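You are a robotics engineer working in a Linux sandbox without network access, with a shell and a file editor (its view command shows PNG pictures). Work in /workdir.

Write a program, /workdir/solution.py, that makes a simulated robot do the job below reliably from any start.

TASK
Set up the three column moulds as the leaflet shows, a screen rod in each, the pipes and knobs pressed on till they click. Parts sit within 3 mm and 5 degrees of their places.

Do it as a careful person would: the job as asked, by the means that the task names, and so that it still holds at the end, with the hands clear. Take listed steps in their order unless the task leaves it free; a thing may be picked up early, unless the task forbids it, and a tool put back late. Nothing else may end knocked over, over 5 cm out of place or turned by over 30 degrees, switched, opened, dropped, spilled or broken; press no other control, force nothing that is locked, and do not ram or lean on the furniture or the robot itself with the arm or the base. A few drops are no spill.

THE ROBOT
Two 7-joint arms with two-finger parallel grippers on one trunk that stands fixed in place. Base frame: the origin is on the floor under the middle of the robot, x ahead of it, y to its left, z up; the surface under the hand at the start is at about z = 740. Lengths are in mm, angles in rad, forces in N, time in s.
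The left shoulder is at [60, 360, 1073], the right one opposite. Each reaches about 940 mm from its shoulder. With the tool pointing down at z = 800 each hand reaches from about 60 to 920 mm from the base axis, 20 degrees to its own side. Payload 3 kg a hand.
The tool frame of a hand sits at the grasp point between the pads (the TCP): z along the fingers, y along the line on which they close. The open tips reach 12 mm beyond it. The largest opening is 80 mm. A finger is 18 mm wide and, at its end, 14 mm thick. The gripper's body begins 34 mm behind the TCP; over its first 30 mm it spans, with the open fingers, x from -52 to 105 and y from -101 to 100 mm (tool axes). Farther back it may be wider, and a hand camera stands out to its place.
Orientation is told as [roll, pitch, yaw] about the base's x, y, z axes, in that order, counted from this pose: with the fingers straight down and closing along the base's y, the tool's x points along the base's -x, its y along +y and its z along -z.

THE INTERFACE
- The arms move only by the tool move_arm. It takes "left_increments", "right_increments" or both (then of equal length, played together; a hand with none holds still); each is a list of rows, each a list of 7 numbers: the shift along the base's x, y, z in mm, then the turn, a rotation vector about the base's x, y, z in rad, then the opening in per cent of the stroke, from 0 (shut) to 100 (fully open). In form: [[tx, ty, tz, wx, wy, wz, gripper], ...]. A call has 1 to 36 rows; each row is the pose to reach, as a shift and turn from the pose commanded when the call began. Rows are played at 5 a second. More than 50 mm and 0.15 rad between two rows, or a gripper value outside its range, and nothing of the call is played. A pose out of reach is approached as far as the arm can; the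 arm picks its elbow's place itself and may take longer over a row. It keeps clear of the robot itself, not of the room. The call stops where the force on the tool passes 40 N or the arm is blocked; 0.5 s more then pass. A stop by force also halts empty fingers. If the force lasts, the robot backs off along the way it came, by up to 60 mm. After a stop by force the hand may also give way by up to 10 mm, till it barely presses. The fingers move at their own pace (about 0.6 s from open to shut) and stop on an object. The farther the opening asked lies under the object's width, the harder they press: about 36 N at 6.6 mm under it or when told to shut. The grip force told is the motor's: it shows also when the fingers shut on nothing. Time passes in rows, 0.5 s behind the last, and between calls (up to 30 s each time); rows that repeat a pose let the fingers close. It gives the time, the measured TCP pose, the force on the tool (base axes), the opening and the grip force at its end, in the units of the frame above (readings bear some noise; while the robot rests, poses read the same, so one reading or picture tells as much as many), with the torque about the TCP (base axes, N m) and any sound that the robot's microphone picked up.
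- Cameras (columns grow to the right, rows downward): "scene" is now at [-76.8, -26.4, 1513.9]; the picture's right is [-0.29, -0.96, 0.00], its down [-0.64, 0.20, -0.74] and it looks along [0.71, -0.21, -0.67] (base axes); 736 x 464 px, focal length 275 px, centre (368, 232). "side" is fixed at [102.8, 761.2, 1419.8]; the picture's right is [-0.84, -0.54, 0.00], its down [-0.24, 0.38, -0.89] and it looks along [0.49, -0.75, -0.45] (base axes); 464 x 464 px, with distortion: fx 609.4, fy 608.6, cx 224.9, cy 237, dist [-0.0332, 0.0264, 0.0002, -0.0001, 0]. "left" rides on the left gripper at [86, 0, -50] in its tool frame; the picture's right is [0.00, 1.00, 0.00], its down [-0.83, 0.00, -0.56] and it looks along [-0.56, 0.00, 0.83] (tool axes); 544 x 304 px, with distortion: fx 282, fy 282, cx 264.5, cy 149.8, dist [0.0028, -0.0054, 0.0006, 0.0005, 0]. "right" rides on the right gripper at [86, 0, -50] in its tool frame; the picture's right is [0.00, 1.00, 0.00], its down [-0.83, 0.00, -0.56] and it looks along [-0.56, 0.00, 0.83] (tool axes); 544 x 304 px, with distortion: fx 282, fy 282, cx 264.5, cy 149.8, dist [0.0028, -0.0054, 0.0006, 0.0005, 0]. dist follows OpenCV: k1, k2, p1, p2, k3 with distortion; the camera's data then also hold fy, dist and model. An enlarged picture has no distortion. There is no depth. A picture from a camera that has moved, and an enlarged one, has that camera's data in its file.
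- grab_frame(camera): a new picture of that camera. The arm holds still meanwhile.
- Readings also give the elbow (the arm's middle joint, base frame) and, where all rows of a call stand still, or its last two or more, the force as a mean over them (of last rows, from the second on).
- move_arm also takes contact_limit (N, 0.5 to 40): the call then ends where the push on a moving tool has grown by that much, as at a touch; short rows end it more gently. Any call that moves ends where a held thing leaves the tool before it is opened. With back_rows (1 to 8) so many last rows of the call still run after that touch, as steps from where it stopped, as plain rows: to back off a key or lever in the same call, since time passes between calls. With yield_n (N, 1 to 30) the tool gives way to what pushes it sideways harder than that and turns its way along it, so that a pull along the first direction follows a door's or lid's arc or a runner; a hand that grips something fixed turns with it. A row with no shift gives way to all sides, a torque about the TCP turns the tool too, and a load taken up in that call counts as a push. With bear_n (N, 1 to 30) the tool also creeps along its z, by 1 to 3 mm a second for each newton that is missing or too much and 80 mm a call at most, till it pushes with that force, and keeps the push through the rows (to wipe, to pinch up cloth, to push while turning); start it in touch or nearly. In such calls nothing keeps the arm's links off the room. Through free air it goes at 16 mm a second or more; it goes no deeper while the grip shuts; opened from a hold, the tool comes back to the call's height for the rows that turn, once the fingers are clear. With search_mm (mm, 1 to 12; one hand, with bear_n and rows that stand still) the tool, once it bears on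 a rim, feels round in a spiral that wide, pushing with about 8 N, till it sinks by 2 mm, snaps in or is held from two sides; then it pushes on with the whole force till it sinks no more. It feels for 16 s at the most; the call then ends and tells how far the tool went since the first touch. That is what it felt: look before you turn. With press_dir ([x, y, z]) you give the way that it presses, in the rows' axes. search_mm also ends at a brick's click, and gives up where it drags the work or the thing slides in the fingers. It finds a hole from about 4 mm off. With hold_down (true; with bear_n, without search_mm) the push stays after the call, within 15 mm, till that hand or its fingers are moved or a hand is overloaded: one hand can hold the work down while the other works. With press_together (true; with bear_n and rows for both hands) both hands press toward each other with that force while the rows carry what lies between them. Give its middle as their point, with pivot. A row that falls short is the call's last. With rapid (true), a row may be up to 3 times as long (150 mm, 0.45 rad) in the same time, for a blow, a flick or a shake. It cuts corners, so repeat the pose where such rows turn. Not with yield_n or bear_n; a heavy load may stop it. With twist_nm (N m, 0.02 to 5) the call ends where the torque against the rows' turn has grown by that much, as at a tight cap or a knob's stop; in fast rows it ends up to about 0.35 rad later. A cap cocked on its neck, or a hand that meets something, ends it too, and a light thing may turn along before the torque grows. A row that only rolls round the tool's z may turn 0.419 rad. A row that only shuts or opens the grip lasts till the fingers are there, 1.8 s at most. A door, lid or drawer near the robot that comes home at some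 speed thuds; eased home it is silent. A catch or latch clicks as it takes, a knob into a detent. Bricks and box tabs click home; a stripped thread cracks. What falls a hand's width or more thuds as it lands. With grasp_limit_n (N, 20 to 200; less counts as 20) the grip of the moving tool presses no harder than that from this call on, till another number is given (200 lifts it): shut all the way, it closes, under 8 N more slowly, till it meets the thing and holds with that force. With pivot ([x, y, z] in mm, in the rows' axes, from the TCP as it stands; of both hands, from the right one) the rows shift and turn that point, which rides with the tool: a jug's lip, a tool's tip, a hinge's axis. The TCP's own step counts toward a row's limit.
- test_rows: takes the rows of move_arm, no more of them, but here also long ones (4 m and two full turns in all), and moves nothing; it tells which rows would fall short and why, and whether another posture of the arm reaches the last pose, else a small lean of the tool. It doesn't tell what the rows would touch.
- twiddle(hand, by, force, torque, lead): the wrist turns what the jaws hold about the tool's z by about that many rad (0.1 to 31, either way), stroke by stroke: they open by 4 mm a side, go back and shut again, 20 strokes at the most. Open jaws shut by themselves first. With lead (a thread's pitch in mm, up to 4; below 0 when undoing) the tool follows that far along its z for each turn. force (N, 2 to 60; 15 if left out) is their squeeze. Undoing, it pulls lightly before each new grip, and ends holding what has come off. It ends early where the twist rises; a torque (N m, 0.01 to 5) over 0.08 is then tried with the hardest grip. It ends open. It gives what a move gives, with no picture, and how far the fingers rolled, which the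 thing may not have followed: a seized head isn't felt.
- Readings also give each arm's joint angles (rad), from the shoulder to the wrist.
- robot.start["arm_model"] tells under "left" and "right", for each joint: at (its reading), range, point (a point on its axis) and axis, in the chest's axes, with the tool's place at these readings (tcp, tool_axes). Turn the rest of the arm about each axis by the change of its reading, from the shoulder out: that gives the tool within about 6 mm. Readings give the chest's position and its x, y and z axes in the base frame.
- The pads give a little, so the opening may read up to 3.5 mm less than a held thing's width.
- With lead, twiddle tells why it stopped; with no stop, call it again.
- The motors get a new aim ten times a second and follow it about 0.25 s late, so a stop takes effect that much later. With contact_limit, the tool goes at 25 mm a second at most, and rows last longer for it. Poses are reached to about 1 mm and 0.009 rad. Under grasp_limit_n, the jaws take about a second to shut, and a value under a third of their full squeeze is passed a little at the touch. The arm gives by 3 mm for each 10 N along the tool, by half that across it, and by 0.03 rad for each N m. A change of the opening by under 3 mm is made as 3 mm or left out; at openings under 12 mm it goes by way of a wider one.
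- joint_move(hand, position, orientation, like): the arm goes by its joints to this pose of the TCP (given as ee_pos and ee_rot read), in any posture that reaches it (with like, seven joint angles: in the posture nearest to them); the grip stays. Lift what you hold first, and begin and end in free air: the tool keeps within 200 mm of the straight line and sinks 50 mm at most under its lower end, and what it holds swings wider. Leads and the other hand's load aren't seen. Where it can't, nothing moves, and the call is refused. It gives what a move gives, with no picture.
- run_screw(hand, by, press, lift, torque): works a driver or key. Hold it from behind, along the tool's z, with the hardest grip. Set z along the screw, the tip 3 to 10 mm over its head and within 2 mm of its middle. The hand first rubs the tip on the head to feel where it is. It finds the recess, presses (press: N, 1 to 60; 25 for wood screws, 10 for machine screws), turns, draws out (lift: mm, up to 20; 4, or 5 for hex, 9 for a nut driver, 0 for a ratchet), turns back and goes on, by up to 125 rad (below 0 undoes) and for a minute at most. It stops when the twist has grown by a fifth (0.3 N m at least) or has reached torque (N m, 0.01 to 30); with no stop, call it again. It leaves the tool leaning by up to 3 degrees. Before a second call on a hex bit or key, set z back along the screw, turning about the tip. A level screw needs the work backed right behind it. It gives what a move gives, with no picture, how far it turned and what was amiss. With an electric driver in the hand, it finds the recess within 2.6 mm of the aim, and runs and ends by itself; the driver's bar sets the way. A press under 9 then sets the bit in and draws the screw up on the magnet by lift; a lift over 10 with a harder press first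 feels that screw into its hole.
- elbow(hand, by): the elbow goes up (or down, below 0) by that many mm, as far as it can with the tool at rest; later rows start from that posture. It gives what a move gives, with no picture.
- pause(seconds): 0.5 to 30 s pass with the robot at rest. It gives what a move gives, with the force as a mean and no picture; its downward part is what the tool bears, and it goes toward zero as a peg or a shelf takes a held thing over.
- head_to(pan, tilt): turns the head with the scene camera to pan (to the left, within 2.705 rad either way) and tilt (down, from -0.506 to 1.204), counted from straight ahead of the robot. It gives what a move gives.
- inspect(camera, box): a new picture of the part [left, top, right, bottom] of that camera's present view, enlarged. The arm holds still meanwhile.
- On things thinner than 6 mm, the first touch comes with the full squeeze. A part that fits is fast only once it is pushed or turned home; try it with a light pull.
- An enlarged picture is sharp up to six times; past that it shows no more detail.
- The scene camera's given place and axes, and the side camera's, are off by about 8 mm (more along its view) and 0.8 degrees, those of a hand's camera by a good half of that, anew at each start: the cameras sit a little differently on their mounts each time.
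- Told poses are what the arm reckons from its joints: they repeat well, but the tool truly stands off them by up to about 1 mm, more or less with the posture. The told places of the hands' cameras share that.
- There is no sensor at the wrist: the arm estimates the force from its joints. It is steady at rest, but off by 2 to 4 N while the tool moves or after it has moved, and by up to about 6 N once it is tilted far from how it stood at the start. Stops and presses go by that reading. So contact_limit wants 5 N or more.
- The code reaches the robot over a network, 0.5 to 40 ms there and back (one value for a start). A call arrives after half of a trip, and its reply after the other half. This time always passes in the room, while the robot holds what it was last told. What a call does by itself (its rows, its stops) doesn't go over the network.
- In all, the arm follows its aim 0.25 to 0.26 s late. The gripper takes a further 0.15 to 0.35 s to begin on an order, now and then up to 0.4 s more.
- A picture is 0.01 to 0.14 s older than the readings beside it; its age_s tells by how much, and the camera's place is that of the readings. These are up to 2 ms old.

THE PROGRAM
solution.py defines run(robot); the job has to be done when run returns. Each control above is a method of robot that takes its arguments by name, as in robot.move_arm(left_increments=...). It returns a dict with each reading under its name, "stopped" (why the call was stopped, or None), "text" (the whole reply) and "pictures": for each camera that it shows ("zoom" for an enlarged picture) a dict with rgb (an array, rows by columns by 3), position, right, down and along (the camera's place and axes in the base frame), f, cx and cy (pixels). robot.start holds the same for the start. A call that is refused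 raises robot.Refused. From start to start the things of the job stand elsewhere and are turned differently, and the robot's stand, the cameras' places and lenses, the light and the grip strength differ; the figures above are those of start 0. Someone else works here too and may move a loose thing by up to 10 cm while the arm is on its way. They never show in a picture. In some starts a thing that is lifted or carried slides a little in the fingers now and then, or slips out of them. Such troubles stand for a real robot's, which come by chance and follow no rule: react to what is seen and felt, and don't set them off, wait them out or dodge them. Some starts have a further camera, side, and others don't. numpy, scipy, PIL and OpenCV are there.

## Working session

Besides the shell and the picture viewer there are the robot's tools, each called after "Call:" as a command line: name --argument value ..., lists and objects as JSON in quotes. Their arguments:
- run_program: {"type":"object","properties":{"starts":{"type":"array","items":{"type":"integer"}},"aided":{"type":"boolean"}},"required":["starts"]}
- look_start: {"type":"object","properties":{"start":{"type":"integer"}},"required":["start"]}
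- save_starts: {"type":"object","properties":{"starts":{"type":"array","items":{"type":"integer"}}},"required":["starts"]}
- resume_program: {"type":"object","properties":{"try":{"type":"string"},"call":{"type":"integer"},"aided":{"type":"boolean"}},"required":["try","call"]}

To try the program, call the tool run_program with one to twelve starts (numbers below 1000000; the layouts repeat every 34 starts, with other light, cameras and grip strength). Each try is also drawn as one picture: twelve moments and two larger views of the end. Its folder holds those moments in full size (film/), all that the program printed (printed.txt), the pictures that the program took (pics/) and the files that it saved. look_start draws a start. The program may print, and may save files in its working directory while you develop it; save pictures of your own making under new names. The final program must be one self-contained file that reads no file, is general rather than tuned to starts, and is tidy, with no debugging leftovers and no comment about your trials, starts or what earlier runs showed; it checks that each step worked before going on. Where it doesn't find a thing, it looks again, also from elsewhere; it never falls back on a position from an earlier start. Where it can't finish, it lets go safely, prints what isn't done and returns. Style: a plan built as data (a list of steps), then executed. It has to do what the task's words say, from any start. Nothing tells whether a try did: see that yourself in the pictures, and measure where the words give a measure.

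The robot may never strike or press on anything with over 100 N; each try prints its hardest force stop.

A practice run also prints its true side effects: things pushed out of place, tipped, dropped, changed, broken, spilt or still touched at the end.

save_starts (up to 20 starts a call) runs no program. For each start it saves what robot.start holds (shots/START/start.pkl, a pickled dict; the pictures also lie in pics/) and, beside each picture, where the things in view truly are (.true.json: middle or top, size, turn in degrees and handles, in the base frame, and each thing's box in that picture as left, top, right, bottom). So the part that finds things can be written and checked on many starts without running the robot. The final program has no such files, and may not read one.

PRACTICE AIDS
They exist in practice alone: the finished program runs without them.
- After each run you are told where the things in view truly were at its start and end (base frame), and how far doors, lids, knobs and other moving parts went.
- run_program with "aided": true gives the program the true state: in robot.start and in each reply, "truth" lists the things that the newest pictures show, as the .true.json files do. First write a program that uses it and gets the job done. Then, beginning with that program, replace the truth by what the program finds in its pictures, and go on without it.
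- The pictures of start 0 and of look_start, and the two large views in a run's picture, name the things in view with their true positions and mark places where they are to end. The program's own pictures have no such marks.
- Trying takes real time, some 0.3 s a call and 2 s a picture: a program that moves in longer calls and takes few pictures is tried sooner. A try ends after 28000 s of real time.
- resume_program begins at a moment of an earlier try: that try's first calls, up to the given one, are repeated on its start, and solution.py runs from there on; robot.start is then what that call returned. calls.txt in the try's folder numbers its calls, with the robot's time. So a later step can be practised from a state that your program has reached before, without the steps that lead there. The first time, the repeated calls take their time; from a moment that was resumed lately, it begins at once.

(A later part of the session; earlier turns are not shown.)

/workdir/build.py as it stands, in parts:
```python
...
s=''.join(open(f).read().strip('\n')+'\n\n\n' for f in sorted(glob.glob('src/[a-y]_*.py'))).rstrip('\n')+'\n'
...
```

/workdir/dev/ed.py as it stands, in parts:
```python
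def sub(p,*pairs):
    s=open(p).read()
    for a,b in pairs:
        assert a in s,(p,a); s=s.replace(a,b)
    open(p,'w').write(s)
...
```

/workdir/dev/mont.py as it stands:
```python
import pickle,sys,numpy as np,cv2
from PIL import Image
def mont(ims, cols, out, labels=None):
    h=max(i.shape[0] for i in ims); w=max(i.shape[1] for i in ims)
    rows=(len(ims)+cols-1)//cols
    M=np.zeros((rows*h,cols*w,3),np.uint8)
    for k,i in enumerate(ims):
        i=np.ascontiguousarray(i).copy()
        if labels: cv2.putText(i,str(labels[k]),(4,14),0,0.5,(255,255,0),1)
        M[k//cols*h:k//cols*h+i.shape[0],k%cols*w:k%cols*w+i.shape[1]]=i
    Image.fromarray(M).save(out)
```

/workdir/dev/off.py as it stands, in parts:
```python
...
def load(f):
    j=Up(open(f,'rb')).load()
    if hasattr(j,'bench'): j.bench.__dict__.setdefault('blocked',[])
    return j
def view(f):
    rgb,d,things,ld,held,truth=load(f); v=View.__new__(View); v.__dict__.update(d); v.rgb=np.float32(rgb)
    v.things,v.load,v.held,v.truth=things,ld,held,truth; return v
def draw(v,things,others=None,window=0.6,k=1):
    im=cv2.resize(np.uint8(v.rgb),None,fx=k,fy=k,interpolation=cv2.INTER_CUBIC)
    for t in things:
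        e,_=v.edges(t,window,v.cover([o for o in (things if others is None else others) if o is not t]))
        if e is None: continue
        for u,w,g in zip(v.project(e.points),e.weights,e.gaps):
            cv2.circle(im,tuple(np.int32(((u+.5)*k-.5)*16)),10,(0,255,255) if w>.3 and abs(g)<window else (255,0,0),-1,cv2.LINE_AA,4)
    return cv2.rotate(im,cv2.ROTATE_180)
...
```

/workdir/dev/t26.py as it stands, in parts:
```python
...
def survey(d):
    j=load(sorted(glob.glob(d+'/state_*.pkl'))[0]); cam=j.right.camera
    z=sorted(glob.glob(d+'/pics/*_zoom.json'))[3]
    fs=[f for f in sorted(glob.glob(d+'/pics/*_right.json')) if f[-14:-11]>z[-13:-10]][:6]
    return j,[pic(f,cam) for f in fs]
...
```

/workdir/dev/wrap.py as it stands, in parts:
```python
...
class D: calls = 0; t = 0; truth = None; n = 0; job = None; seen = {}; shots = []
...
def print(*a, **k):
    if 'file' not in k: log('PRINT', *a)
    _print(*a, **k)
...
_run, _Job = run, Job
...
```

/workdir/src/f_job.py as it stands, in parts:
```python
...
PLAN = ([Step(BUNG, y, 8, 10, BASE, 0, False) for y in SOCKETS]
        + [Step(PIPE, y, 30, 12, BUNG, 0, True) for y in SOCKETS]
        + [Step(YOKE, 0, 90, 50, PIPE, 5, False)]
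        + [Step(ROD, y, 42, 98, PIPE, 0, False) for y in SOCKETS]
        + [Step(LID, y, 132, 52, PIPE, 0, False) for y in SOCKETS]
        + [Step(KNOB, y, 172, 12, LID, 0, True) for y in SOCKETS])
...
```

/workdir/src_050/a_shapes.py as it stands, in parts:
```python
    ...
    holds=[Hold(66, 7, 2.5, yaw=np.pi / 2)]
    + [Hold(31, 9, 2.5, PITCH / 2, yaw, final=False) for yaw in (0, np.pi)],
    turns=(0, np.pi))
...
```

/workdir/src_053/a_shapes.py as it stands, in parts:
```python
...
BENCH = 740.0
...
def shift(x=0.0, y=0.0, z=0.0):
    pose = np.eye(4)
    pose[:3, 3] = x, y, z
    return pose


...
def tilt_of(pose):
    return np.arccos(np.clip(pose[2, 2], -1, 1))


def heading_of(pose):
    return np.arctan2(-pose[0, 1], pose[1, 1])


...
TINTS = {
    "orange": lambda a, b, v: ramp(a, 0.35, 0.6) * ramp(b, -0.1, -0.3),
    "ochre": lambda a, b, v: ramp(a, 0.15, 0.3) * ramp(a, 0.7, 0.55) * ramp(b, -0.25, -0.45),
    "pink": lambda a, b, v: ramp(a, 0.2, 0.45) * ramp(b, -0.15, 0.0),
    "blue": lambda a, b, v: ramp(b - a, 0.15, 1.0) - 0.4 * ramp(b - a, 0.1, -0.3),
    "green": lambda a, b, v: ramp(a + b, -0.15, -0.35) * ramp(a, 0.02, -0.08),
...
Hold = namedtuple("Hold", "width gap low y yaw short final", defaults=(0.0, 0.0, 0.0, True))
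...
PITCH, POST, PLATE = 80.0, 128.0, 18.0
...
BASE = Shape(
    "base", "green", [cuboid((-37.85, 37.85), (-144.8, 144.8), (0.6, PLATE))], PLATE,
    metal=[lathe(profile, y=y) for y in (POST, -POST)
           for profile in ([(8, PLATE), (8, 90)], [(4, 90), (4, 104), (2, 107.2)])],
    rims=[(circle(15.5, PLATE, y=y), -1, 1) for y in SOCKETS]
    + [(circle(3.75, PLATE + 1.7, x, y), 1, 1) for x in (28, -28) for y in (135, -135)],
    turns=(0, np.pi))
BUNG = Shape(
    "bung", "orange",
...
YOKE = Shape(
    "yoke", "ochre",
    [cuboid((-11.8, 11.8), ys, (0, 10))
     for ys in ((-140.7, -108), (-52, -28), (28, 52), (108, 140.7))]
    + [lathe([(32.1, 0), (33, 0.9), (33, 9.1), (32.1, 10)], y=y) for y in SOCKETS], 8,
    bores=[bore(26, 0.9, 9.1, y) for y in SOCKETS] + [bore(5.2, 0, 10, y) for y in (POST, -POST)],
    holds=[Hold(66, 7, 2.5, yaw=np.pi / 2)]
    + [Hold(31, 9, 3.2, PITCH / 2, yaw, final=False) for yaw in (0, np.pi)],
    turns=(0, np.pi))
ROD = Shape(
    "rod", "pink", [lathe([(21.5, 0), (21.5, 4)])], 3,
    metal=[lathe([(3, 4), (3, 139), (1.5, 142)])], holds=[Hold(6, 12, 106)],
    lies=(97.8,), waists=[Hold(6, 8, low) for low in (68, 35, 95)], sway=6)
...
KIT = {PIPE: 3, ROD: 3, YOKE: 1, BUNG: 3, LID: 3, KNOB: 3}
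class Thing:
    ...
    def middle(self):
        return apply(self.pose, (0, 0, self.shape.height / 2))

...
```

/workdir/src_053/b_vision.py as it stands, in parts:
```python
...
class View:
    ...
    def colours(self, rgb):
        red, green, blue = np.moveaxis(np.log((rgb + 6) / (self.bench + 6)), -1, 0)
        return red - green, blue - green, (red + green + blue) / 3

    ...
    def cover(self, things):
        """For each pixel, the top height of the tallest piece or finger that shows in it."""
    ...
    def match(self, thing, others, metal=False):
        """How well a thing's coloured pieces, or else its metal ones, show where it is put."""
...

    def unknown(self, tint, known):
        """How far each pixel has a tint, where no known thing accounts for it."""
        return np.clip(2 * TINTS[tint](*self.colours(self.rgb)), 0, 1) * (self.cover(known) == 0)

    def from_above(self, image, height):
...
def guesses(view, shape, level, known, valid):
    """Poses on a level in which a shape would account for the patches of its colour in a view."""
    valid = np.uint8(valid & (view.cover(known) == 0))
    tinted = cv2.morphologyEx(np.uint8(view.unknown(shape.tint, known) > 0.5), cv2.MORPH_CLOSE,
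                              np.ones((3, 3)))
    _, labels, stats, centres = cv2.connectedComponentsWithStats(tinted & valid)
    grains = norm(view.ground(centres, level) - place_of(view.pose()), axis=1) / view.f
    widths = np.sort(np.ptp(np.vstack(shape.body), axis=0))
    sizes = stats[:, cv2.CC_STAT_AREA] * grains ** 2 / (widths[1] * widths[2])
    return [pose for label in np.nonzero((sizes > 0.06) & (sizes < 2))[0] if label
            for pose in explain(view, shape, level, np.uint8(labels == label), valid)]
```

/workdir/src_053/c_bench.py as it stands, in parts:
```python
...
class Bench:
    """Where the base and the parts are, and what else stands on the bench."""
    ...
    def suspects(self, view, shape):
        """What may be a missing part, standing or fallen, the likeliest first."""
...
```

View /tmp/a.png

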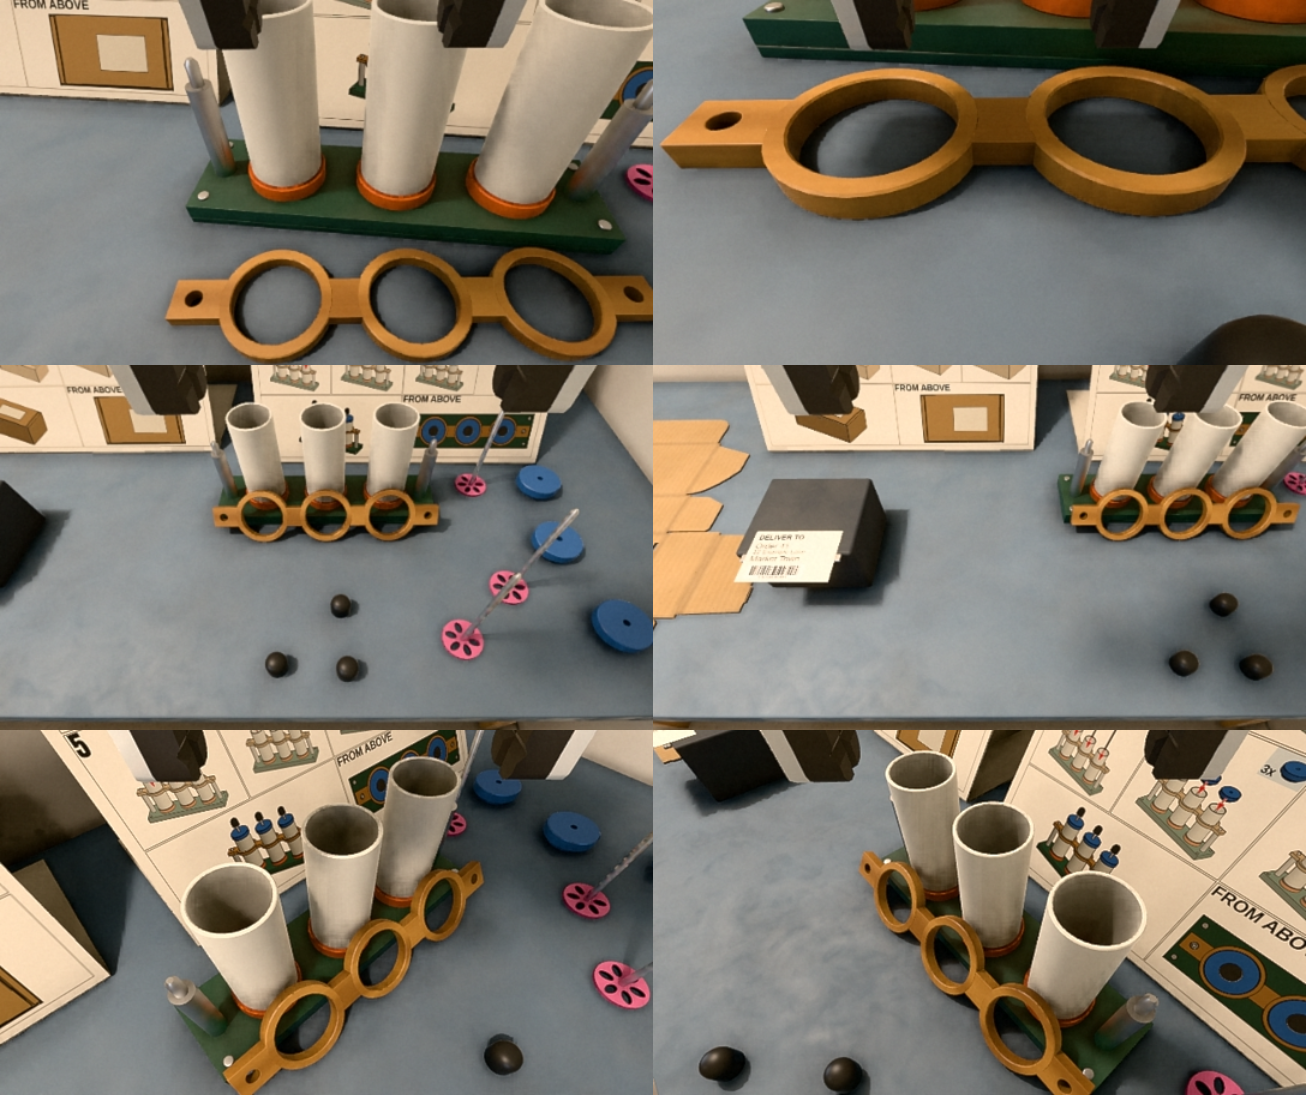

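```bash
cd /workdir; python - <<'E'
import sys; sys.path.insert(0,'dev')
from ed import sub
sub('src/a_shapes.py',("Hold(31, 9, 3.2, PITCH / 2","Hold(31, 9, 2.5, PITCH / 2"))
E
cat dev/x_drop.py; cat dev/off.py; cat > dev/x_mid.py <<'E'

# start in the middle of a job: bungs and pipes are in place
_run1 = run
def run(robot):
    robot.move_arm(right_increments=[[0, 0, 15 * k, 0, 0, 0, 100] for k in range(1, 8)])
    start = dict(robot.move_arm(right_increments=[[0, 0, 0, 0, 0, 0, 100]]))
    start['pictures'] = {s: robot.grab_frame(camera=s)['pictures'][s] for s in ('left', 'right')}
    class R:
        Refused = robot.Refused
        def __getattr__(s, n): return getattr(robot, n)
    r = R(); r.start = start
    b0 = Bench.__init__
    def init(s, base):
        b0(s, base)
        for st in PLAN[:6]:
            t = Thing(st.shape, base.pose @ shift(0, st.y, st.seat)); t.seated = True
            s.things.append(t); D.job.placed[st] = t
    Bench.__init__ = init
    _Job.find_base = lambda s: Thing(BASE, shift(824.5, -310, 740))
    D.calls = 4
    _run1(r)
E
python build.py dev extra=dev/x_mid.py keep=1 steps=7
```

```text
_aim = _Job.take_aim
def drop_aim(s, arm, step, seat):
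    goal = _aim(s, arm, step, seat); k = PLAN.index(step)
    D.dropped = getattr(D, 'dropped', set())
    if k in DROPS and k not in D.dropped:
        D.dropped.add(k); log('== DROP', step.shape.name, DROPS[k])
        if DROPS[k] is not None: arm.move(*DROPS[k])
        arm.set_opening(arm.hold.width + 6); arm.robot.pause(seconds=1); arm.load = None
        raise Trouble('it was dropped')
    return goal
_Job.take_aim = drop_aim
DROPS = {10: None, 11: (2, 1, 0), 13: (0, 0, -15), 14: None, 15: None}
import sys,pickle,time,glob,io; sys.path.insert(0,'dev')
from mont import mont
for _f in sorted(glob.glob('src/[a-y]_*.py')): exec(compile(open(_f).read(),_f,'exec'))
np.set_printoptions(precision=2,suppress=True,linewidth=160)
SH={s.name:s for s in [*KIT,BASE]}; _Job=Job
class Up(pickle.Unpickler):
    def persistent_load(s,n): return None if n=='robot' else globals()[n[6:]] if n.startswith('class ') else SH[n]
def load(f):
    j=Up(open(f,'rb')).load()
    if hasattr(j,'bench'): j.bench.__dict__.setdefault('blocked',[])
    return j
def view(f):
    rgb,d,things,ld,held,truth=load(f); v=View.__new__(View); v.__dict__.update(d); v.rgb=np.float32(rgb)
    v.things,v.load,v.held,v.truth=things,ld,held,truth; return v
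def draw(v,things,others=None,window=0.6,k=1):
    im=cv2.resize(np.uint8(v.rgb),None,fx=k,fy=k,interpolation=cv2.INTER_CUBIC)
    for t in things:
        e,_=v.edges(t,window,v.cover([o for o in (things if others is None else others) if o is not t]))
        if e is None: continue
        for u,w,g in zip(v.project(e.points),e.weights,e.gaps):
            cv2.circle(im,tuple(np.int32(((u+.5)*k-.5)*16)),10,(0,255,255) if w>.3 and abs(g)<window else (255,0,0),-1,cv2.LINE_AA,4)
    return cv2.rotate(im,cv2.ROTATE_180)
def six(p): return '%s %s'%(place_of(p),(turn_of(p)*1000).round())
import json
from PIL import Image
MOUNT=shift(*CAMERA_PLACE)@spin(y=-0.596)@spin(z=np.pi/2)
def told(f):
    p=json.load(open(f)); ax=np.column_stack([p[n] for n in ('right','down','along')])
    return p,shift(*p['position'])@spin(*turn_of(ax))@inv(MOUNT)
def pic(f,camera,opening=80):
    p,tool=told(f); p['rgb']=np.array(Image.open(f[:-5]+'.png').convert('RGB'))
    return View(camera,p,tool,opening)
2030 lines
```

Call:
resume_program --try "053_start288" --call 186 --aided true

```text
start 288: the program ran to its end; ended at 575 s after 148 calls; force stops 0; side effects: none; picture: runs/054_start288/film.png
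truly, at the start (base frame, mm): foot bung middle [655.0, 12.0, 757.0], turned -71.0 degrees; flower screen rod middle [626.0, -460.0, 811.0], turned -110.0 degrees; guide lid middle [637.0, -630.0, 750.0], turned -107.0 degrees; foot bung middle [736.0, 25.0, 757.0], turned -92.0 degrees; flower screen rod middle [689.0, -527.0, 811.0], turned -93.0 degrees; guide lid middle [747.0, -600.0, 750.0], turned -97.0 degrees; foot bung middle [874.0, -1.0, 757.0], turned -104.0 degrees; flower screen rod middle [857.0, -520.0, 811.0], turned -92.0 degrees; guide lid middle [852.0, -611.0, 750.0], turned -104.0 degrees; pipe yoke middle [740.0, -321.0, 745.0], turned -84.0 degrees; mould pipe middle [621.0, -72.0, 795.0], turned -8.0 degrees; pull knob middle [598.0, -263.0, 751.0], turned 21.0 degrees; mould pipe middle [712.0, -103.0, 795.0], turned 18.0 degrees; pull knob middle [663.0, -329.0, 751.0], turned -15.0 degrees; mould pipe middle [804.0, -105.0, 795.0], turned -30.0 degrees; pull knob middle [594.0, -335.0, 751.0], turned -24.0 degrees
truly, at the end (base frame, mm): foot bung middle [825.0, -310.0, 765.0], turned 40.0 degrees; flower screen rod middle [626.0, -460.0, 811.0], turned -110.0 degrees; guide lid middle [637.0, -630.0, 750.0], turned -107.0 degrees; foot bung middle [826.0, -231.0, 765.0], turned -120.0 degrees; flower screen rod middle [689.0, -527.0, 811.0], turned -93.0 degrees; guide lid middle [747.0, -600.0, 750.0], turned -97.0 degrees; foot bung middle [825.0, -389.0, 765.0], turned -136.0 degrees; flower screen rod middle [857.0, -520.0, 811.0], turned -92.0 degrees; guide lid middle [852.0, -611.0, 750.0], turned -104.0 degrees; pipe yoke middle [778.0, -311.0, 770.0], turned -90.0 degrees; mould pipe middle [825.0, -310.0, 825.0],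 turned 27.0 degrees; pull knob middle [598.0, -263.0, 751.0], turned 21.0 degrees; mould pipe middle [826.0, -231.0, 825.0], turned 52.0 degrees; pull knob middle [663.0, -329.0, 751.0], turned -15.0 degrees; mould pipe middle [825.0, -389.0, 825.0], turned -57.0 degrees; pull knob middle [594.0, -335.0, 751.0], turned -24.0 degrees
Trying again, as no yoke was found within reach.
Giving up, as no yoke was found within reach.
Not done: the yoke at +0 mm along the base.
Not done: the rod at +80 mm along the base.
Not done: the rod at +0 mm along the base.
Not done: the rod at -80 mm along the base.
Not done: the lid at +80 mm along the base.
Not done: the lid at +0 mm along the base.
Not done: the lid at -80 mm along the base.
Not done: the knob at +80 mm along the base.
Not done: the knob at +0 mm along the base.
Not done: the knob at -80 mm along the base.
END placed 6 real 407 s cpu 86
```

```bash
cd /workdir; cut -c1-220 runs/054_start288/log.txt | head -60; ls runs/054_start288 | tr '\n' ' '; cat > dev/t43.py <<'E'
exec(open('dev/off.py').read())
d='runs/054_start288/'
j=load(sorted(glob.glob(d+'state*'))[0])
V=[view(f) for f in sorted(glob.glob(d+'view_*'))]
print([x for x in V[6].truth if 'yoke' in x['name']])
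ims=[]
for v in V[4:10]+V[10:16]:
    t=np.clip(2*TINTS['ochre'](*v.colours(v.rgb)),0,1)
    im=v.rgb.copy(); im[t>0.5]=(255,0,255); im[(t>0.5)&(v.cover(j.bench.things)==0)]=(0,255,0)
    ims.append(cv2.rotate(np.uint8(im),cv2.ROTATE_180))
cv2.imwrite('/tmp/a.png',np.vstack([np.hstack(ims[i:i+3]) for i in range(0,12,3)])[...,::-1])
E
python dev/t43.py
```

```text
  27   341    suspects yoke [] cpu 1
  29   344    suspects yoke [] cpu 2
  31   349    suspects yoke [] cpu 1
  33   354    suspects yoke [] cpu 2
  35   359    suspects yoke [] cpu 2
  37   365    suspects yoke [] cpu 1
  39   368    suspects yoke [] cpu 1
  41   371    suspects yoke [] cpu 2
  43   377    suspects yoke [] cpu 1
  45   381    suspects yoke [] cpu 0
  47   384    suspects yoke [] cpu 1
  49   388    suspects yoke [] cpu 1
  51   391    suspects yoke [] cpu 1
  51   391 survey cpu 32 base [ 824.23 -318.22  740.  ] [ 0.  0. -0.] cam [-3.33 -5.15  7.67] [5. 1. 6.] missing ['yoke']
  51   391 r[ 860.4 -533.1] r[ 690.9 -537.5] r[ 627.  -468.9] l[ 851.8 -619.6] l[ 746.5 -607.9] l[ 636.5 -638.9] k[ 662.7 -337.9] k[ 597.7 -272. ] k[ 593.3 -344.1]
  51   391 == STEP 6 yoke 0
  51   391    missing ['yoke'] focus [ 824.5 -310.   740. ]
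  57   399    identify yoke False [ 835.   -311.24  860.12] tilt 17 head -11 rate 0.10 3 true[778.0, -311.0, 770.0] tilt 57 d=[57.   -0.24 90.12] cpu 5
  59   406    suspects yoke [] cpu 1
  61   409    suspects yoke [] cpu 2
  63   414    suspects yoke [] cpu 1
  65   419    suspects yoke [] cpu 2
  67   425    UNTWIST right [-0.89 -0.34  0.58  2.35  0.21  1.08 -0.43] > [-0.29 -0.28  0.02  2.36  0.01  1.06 -0.27] tool moved [-0.1  0.1 -0.3]
  69   427    suspects yoke [] cpu 1
  71   433    suspects yoke [] cpu 1
  73   436    suspects yoke [] cpu 1
  75   438    suspects yoke [] cpu 2
  77   443    suspects yoke [] cpu 1
  79   447    suspects yoke [] cpu 0
  81   450    suspects yoke [] cpu 1
  83   454    suspects yoke [] cpu 1
  85   457    suspects yoke [] cpu 1
  91   464    identify yoke False [ 825.15 -317.57  887.17] tilt 13 head -13 rate 0.08 3 true[778.0, -311.0, 770.0] tilt 57 d=[ 47.15  -6.57 117.17] cpu 4
  91   464    still missing ['yoke'] adopted 0
  91   464       tilted pipe yoke [778.0, -311.0, 770.0] 57
 105   486 PRINT Trying again, as no yoke was found within reach.
 107   492    UNTWIST right [-0.91 -0.34  0.6   2.35  0.21  1.09 -0.44] > [-0.29 -0.28  0.02  2.36  0.01  1.06 -0.27] tool moved [-0.2  0.1 -0.3]
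 107   492    missing ['yoke'] focus [ 824.5 -310.   740. ]
 113   500    identify yoke False [ 824.68 -317.03  887.66] tilt 14 head -12 rate 0.08 3 true[778.0, -311.0, 770.0] tilt 57 d=[ 46.68  -6.03 117.66] cpu 4
 115   506    suspects yoke [] cpu 1
 117   510    suspects yoke [] cpu 1
 119   514    suspects yoke [] cpu 1
 121   519    suspects yoke [] cpu 1
 123   523    suspects yoke [] cpu 1
 125   530    suspects yoke [] cpu 1
 127   533    suspects yoke [] cpu 1
 129   536    suspects yoke [] cpu 2
 131   541    suspects yoke [] cpu 1
 133   545    suspects yoke [] cpu 0
 135   548    suspects yoke [] cpu 1
 137   551    suspects yoke [] cpu 1
 139   555    suspects yoke [] cpu 1
 141   561    UNTWIST right [-0.76 -0.31  0.46  2.35  0.15  1.08 -0.39] > [-0.28 -0.28  0.01  2.36  0.    1.06 -0.27] tool moved [0.2 0.5 0.1]
 147   568    identify yoke False [ 824.22 -318.44  887.19] tilt 15 head -13 rate 0.08 3 true[778.0, -311.0, 770.0] tilt 57 d=[ 46.22  -7.44 117.19] cpu 4
 147   568    still missing ['yoke'] adopted 0
 147   568       tilted pipe yoke [778.0, -311.0, 770.0] 57
 147   568 PRINT Giving up, as no yoke was found within reach.
 148   575 PRINT Not done: the yoke at +0 mm along the base.
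 148   575 PRINT Not done: the rod at +80 mm along the base.
 148   575 PRINT Not done: the rod at +0 mm along the base.
calls.txt film film.png log.txt pics printed.txt solution.py state_0051.pkl v0027_susp.jpg v0029_susp.jpg v0031_susp.jpg v0033_susp.jpg v0035_susp.jpg v0037_susp.jpg v0039_susp.jpg v0041_susp.jpg v0043_susp.jpg v0045_susp.jpg v0047_susp.jpg v0049_susp.jpg v0051_susp.jpg v0057_ident.jpg v0059_susp.jpg v0061_susp.jpg v0063_susp.jpg v0065_susp.jpg v0069_susp.jpg v0071_susp.jpg v0073_susp.jpg v0075_susp.jpg v0077_susp.jpg v0079_susp.jpg v0081_susp.jpg v0083_susp.jpg v0085_susp.jpg v0091_ident.jpg v0113_ident.jpg v0115_susp.jpg v0117_susp.jpg v0119_susp.jpg v0121_susp.jpg v0123_susp.jpg v0125_susp.jpg v0127_susp.jpg v0129_susp.jpg v0131_susp.jpg v0133_susp.jpg v0135_susp.jpg v0137_susp.jpg v0139_susp.jpg v0147_ident.jpg view_0007.pkl view_0009.pkl view_0011.pkl view_0013.pkl view_0015.pkl view_0017.pkl view_0019.pkl view_0021.pkl view_0023.pkl view_0025.pkl view_0027.pkl view_0029.pkl view_0031.pkl view_0033.pkl view_0035.pkl view_0037.pkl view_0039.pkl view_0041.pkl view_0043.pkl view_0045.pkl view_0047.pkl view_0049.pkl view_0051.pkl view_0053.pkl view_0055.pkl view_0057.pkl view_0059.pkl view_0061.pkl view_0063.pkl view_0065.pkl view_0069.pkl view_0071.pkl view_0073.pkl view_0075.pkl view_0077.pkl view_0079.pkl view_0081.pkl view_0083.pkl view_0085.pkl view_0087.pkl view_0089.pkl view_0091.pkl view_0093.pkl view_0095.pkl view_0097.pkl view_0099.pkl view_0101.pkl view_0103.pkl view_0105.pkl view_0109.pkl view_0111.pkl view_0113.pkl view_0115.pkl view_0117.pkl view_0119.pkl view_0121.pkl view_0123.pkl view_0125.pkl view_0127.pkl view_0129.pkl view_0131.pkl view_0133.pkl view_0135.pkl view_0137.pkl view_0139.pkl view_0143.pkl view_0145.pkl view_0147.pkl [{'name':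 'pipe yoke', 'centre': [778.0, -311.0, 770.0], 'size': [282.0, 64.0, 10.0], 'yaw': -90.0, 'tilt': 57, 'foot_top_z': [740.0, 800.0]}]
```

View /tmp/a.png

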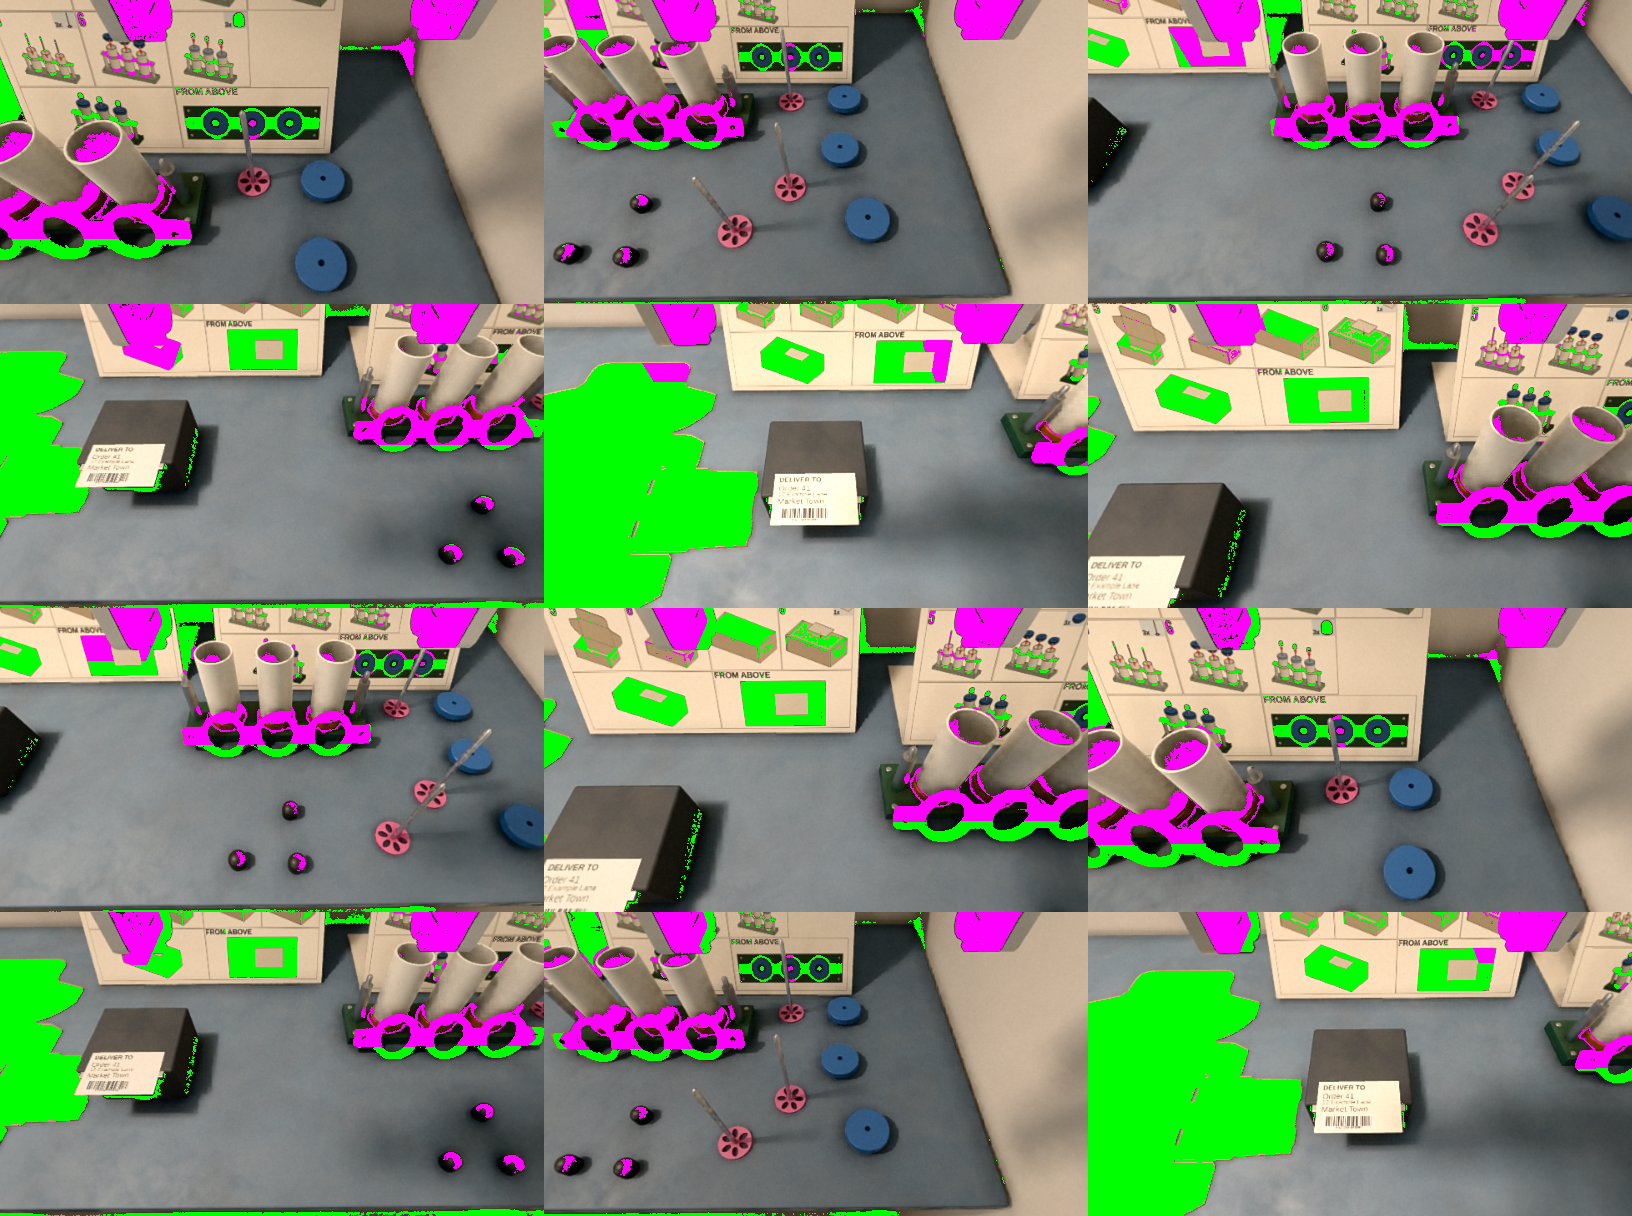

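```bash
cd /workdir; cat dev/t26.py | head -40; cat > dev/t44.py <<'E'
exec(open('dev/t26.py').read().split("if __name__")[0])
from multiprocessing import Pool
def one(d):
    j,V=survey(d); b=j.bench; out=d[5:]
    for s in KIT:
        worst=0
        for v in V:
            c=v.cover(b.things); m=(c>BENCH+PLATE-.1)&(c<BENCH+PLATE+.1)
            m=cv2.erode(np.uint8(m),np.ones((7,7)))>0
            if m.sum()>800: worst=max(worst,(np.clip(2*TINTS[s.tint](*v.colours(v.rgb)),0,1)>0.5)[m].mean())
        out+=' %s %.2f'%(s.name,worst)
    return out
if __name__=='__main__':
  with Pool(2) as p: print('\n'.join(p.map(one,sys.argv[1:])))
E
python dev/t44.py runs/042_* runs/052_start{30,70,77,84}
```

```text
exec(open('dev/off.py').read())
def survey(d):
    j=load(sorted(glob.glob(d+'/state_*.pkl'))[0]); cam=j.right.camera
    z=sorted(glob.glob(d+'/pics/*_zoom.json'))[3]
    fs=[f for f in sorted(glob.glob(d+'/pics/*_right.json')) if f[-14:-11]>z[-13:-10]][:6]
    return j,[pic(f,cam) for f in fs]
if __name__=='__main__':
  rows=[]
  for d in sys.argv[1:]:
    j,V=survey(d); r=[]; r2=[]
    for v in V[3:]:
        im=np.uint8(np.clip(v.rgb*1.3,0,255)); bare,card,dark=Bench.sort_pixels(v); m=im.copy(); m[bare]=m[bare]//2+np.uint8([0,100,0])
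        r.append(cv2.rotate(im,cv2.ROTATE_180)); r2.append(cv2.rotate(m,cv2.ROTATE_180))
    rows+=[np.hstack(r),np.hstack(r2)]
  cv2.imwrite('/tmp/m.png',np.vstack(rows)[...,::-1])
042_start103 pipe 0.01 rod 0.00 yoke 0.00 bung 0.00 lid 0.19 knob 0.35
042_start126 pipe 0.01 rod 0.00 yoke 0.00 bung 0.00 lid 0.04 knob 0.94
042_start139 pipe 0.01 rod 0.00 yoke 0.00 bung 0.00 lid 0.14 knob 1.00
042_start147 pipe 0.01 rod 0.00 yoke 0.01 bung 0.00 lid 0.09 knob 0.92
042_start149 pipe 0.01 rod 0.00 yoke 0.00 bung 0.00 lid 0.09 knob 0.75
042_start165 pipe 0.01 rod 0.00 yoke 0.00 bung 0.00 lid 0.25 knob 0.92
042_start173 pipe 0.01 rod 0.00 yoke 0.00 bung 0.00 lid 0.22 knob 0.92
042_start176 pipe 0.01 rod 0.00 yoke 0.00 bung 0.00 lid 0.18 knob 0.82
042_start181 pipe 0.01 rod 0.00 yoke 0.01 bung 0.01 lid 0.30 knob 0.86
042_start194 pipe 0.01 rod 0.00 yoke 0.00 bung 0.00 lid 0.02 knob 0.99
042_start198 pipe 0.01 rod 0.00 yoke 0.00 bung 0.00 lid 0.15 knob 0.91
042_start222 pipe 0.01 rod 0.00 yoke 0.01 bung 0.00 lid 0.05 knob 0.85
052_start30 pipe 0.01 rod 0.00 yoke 0.00 bung 0.00 lid 0.15 knob 0.96
052_start70 pipe 0.01 rod 0.00 yoke 0.00 bung 0.00 lid 0.21 knob 0.89
052_start77 pipe 0.01 rod 0.00 yoke 0.00 bung 0.00 lid 0.21 knob 0.99
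052_start84 pipe 0.01 rod 0.00 yoke 0.00 bung 0.00 lid 0.13 knob 0.86
```

```bash
cd /workdir; python - <<'E'
import sys; sys.path.insert(0,'dev')
from ed import sub
sub('src/b_vision.py',('''    def unknown(self, tint, known):
        """How far each pixel has a tint, where no known thing accounts for it."""
        return np.clip(2 * TINTS[tint](*self.colours(self.rgb)), 0, 1) * (self.cover(known) == 0)
''','''    def unclaimed(self, tint, known):
        """The pixels that no known thing accounts for; warm tints stand out on the base too."""
        cover = self.cover(known)
        return (cover == 0) | (abs(cover - BENCH - PLATE) < 0.5) & (tint not in ("blue", "black"))

    def unknown(self, tint, known):
        """How far each unclaimed pixel has a tint."""
        return np.clip(2 * TINTS[tint](*self.colours(self.rgb)), 0, 1) * self.unclaimed(tint, known)
'''),("valid = np.uint8(valid & (view.cover(known) == 0))","valid = np.uint8(valid & view.unclaimed(shape.tint, known))"))
sub('src/a_shapes.py',("""    turns=(0, np.pi))
ROD""","""    turns=(0, np.pi), lies=(20, 40, 57))
ROD"""))
E
cat > dev/t45.py <<'E'
exec(open('dev/off.py').read())
d='runs/054_start288/'
j=load(sorted(glob.glob(d+'state*'))[0]); b=j.bench
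V=[view(f) for f in sorted(glob.glob(d+'view_*'))]
ims=[]
def desc(t): return '%s tilt %.0f head %.0f'%(t.middle(),np.degrees(tilt_of(t.pose)),np.degrees(heading_of(t.pose)))
for v in V[4:16]:
    t0=time.time(); G=[Thing(YOKE,p) for p in b.guesses(v,YOKE)]; t1=time.time()
    S=b.suspects(v,YOKE)
    print(len(G),'%.1fs'%(t1-t0),[desc(t) for t in G[::4]],'\n    S',[(desc(t),'%.2f %.2f'%v.match(t,b.things)) for t in S])
    ims.append(draw(v,S or G[-1:],b.things,1.2))
cv2.imwrite('/tmp/a.png',np.vstack([np.hstack(ims[i:i+3]) for i in range(0,12,3)])[...,::-1])
E
python dev/t45.py
```

```text
7 1.7s ['[ 784.5  -322.26  755.68] tilt 20 head -0', '[ 779.92 -327.03  764.46] tilt 40 head -2'] 
    S [('[ 780.25 -310.67  769.91] tilt 57 head -179', '0.62 0.75')]
16 1.7s ['[ 798.47 -296.88  745.  ] tilt 0 head 2', '[ 791.23 -305.73  755.68] tilt 20 head -178', '[ 784.81 -308.04  764.46] tilt 40 head 180', '[ 779.96 -313.59  769.91] tilt 57 head 180'] 
    S [('[ 784.51 -308.45  769.91] tilt 57 head -179', '0.67 0.78')]
13 1.7s ['[ 803.97 -315.9   745.  ] tilt 0 head -0', '[ 796.38 -313.99  755.68] tilt 20 head 178', '[ 789.57 -319.46  764.46] tilt 40 head -176', '[ 784.78 -319.59  769.91] tilt 57 head -176'] 
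    S []
13 1.7s ['[ 803.27 -336.96  745.  ] tilt 0 head 178', '[ 795.55 -335.66  755.68] tilt 20 head -178', '[ 789.31 -332.17  764.46] tilt 40 head -176', '[ 784.31 -328.63  769.91] tilt 57 head -176'] 
    S []
0 1.6s [] 
    S []
1 3.2s ['[ 779.5  -298.95  764.46] tilt 40 head -0'] 
    S []
10 1.9s ['[ 786.81 -319.19  755.68] tilt 20 head 180', '[ 779.86 -321.3   764.46] tilt 40 head -178', '[ 775.13 -317.86  769.91] tilt 57 head 178'] 
    S [('[ 776.91 -319.07  769.91] tilt 57 head -180', '0.72 0.86')]
3 3.5s ['[ 775.1  -302.56  764.46] tilt 40 head -0'] 
    S []
12 1.8s ['[ 781.1  -325.61  755.68] tilt 20 head -0', '[ 776.64 -332.51  764.46] tilt 40 head -0', '[ 777.32 -329.01  769.91] tilt 57 head 180'] 
    S [('[ 776.98 -318.69  769.91] tilt 57 head -180', '0.66 0.87')]
11 1.7s ['[ 785.82 -324.69  755.68] tilt 20 head 180', '[ 778.83 -320.5   764.46] tilt 40 head -178', '[ 774.11 -318.5   769.91] tilt 57 head -178'] 
    S [('[ 777.3  -319.82  769.91] tilt 57 head -180', '0.73 0.87')]
16 1.7s ['[ 794.71 -306.26  745.  ] tilt 0 head -0', '[ 786.58 -316.43  755.68] tilt 20 head 180', '[ 779.79 -320.33  764.46] tilt 40 head 178', '[ 774.73 -323.69  769.91] tilt 57 head 178'] 
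    S [('[ 777.37 -318.67  769.91] tilt 57 head -180', '0.75 0.85')]
0 1.7s [] 
    S []
```

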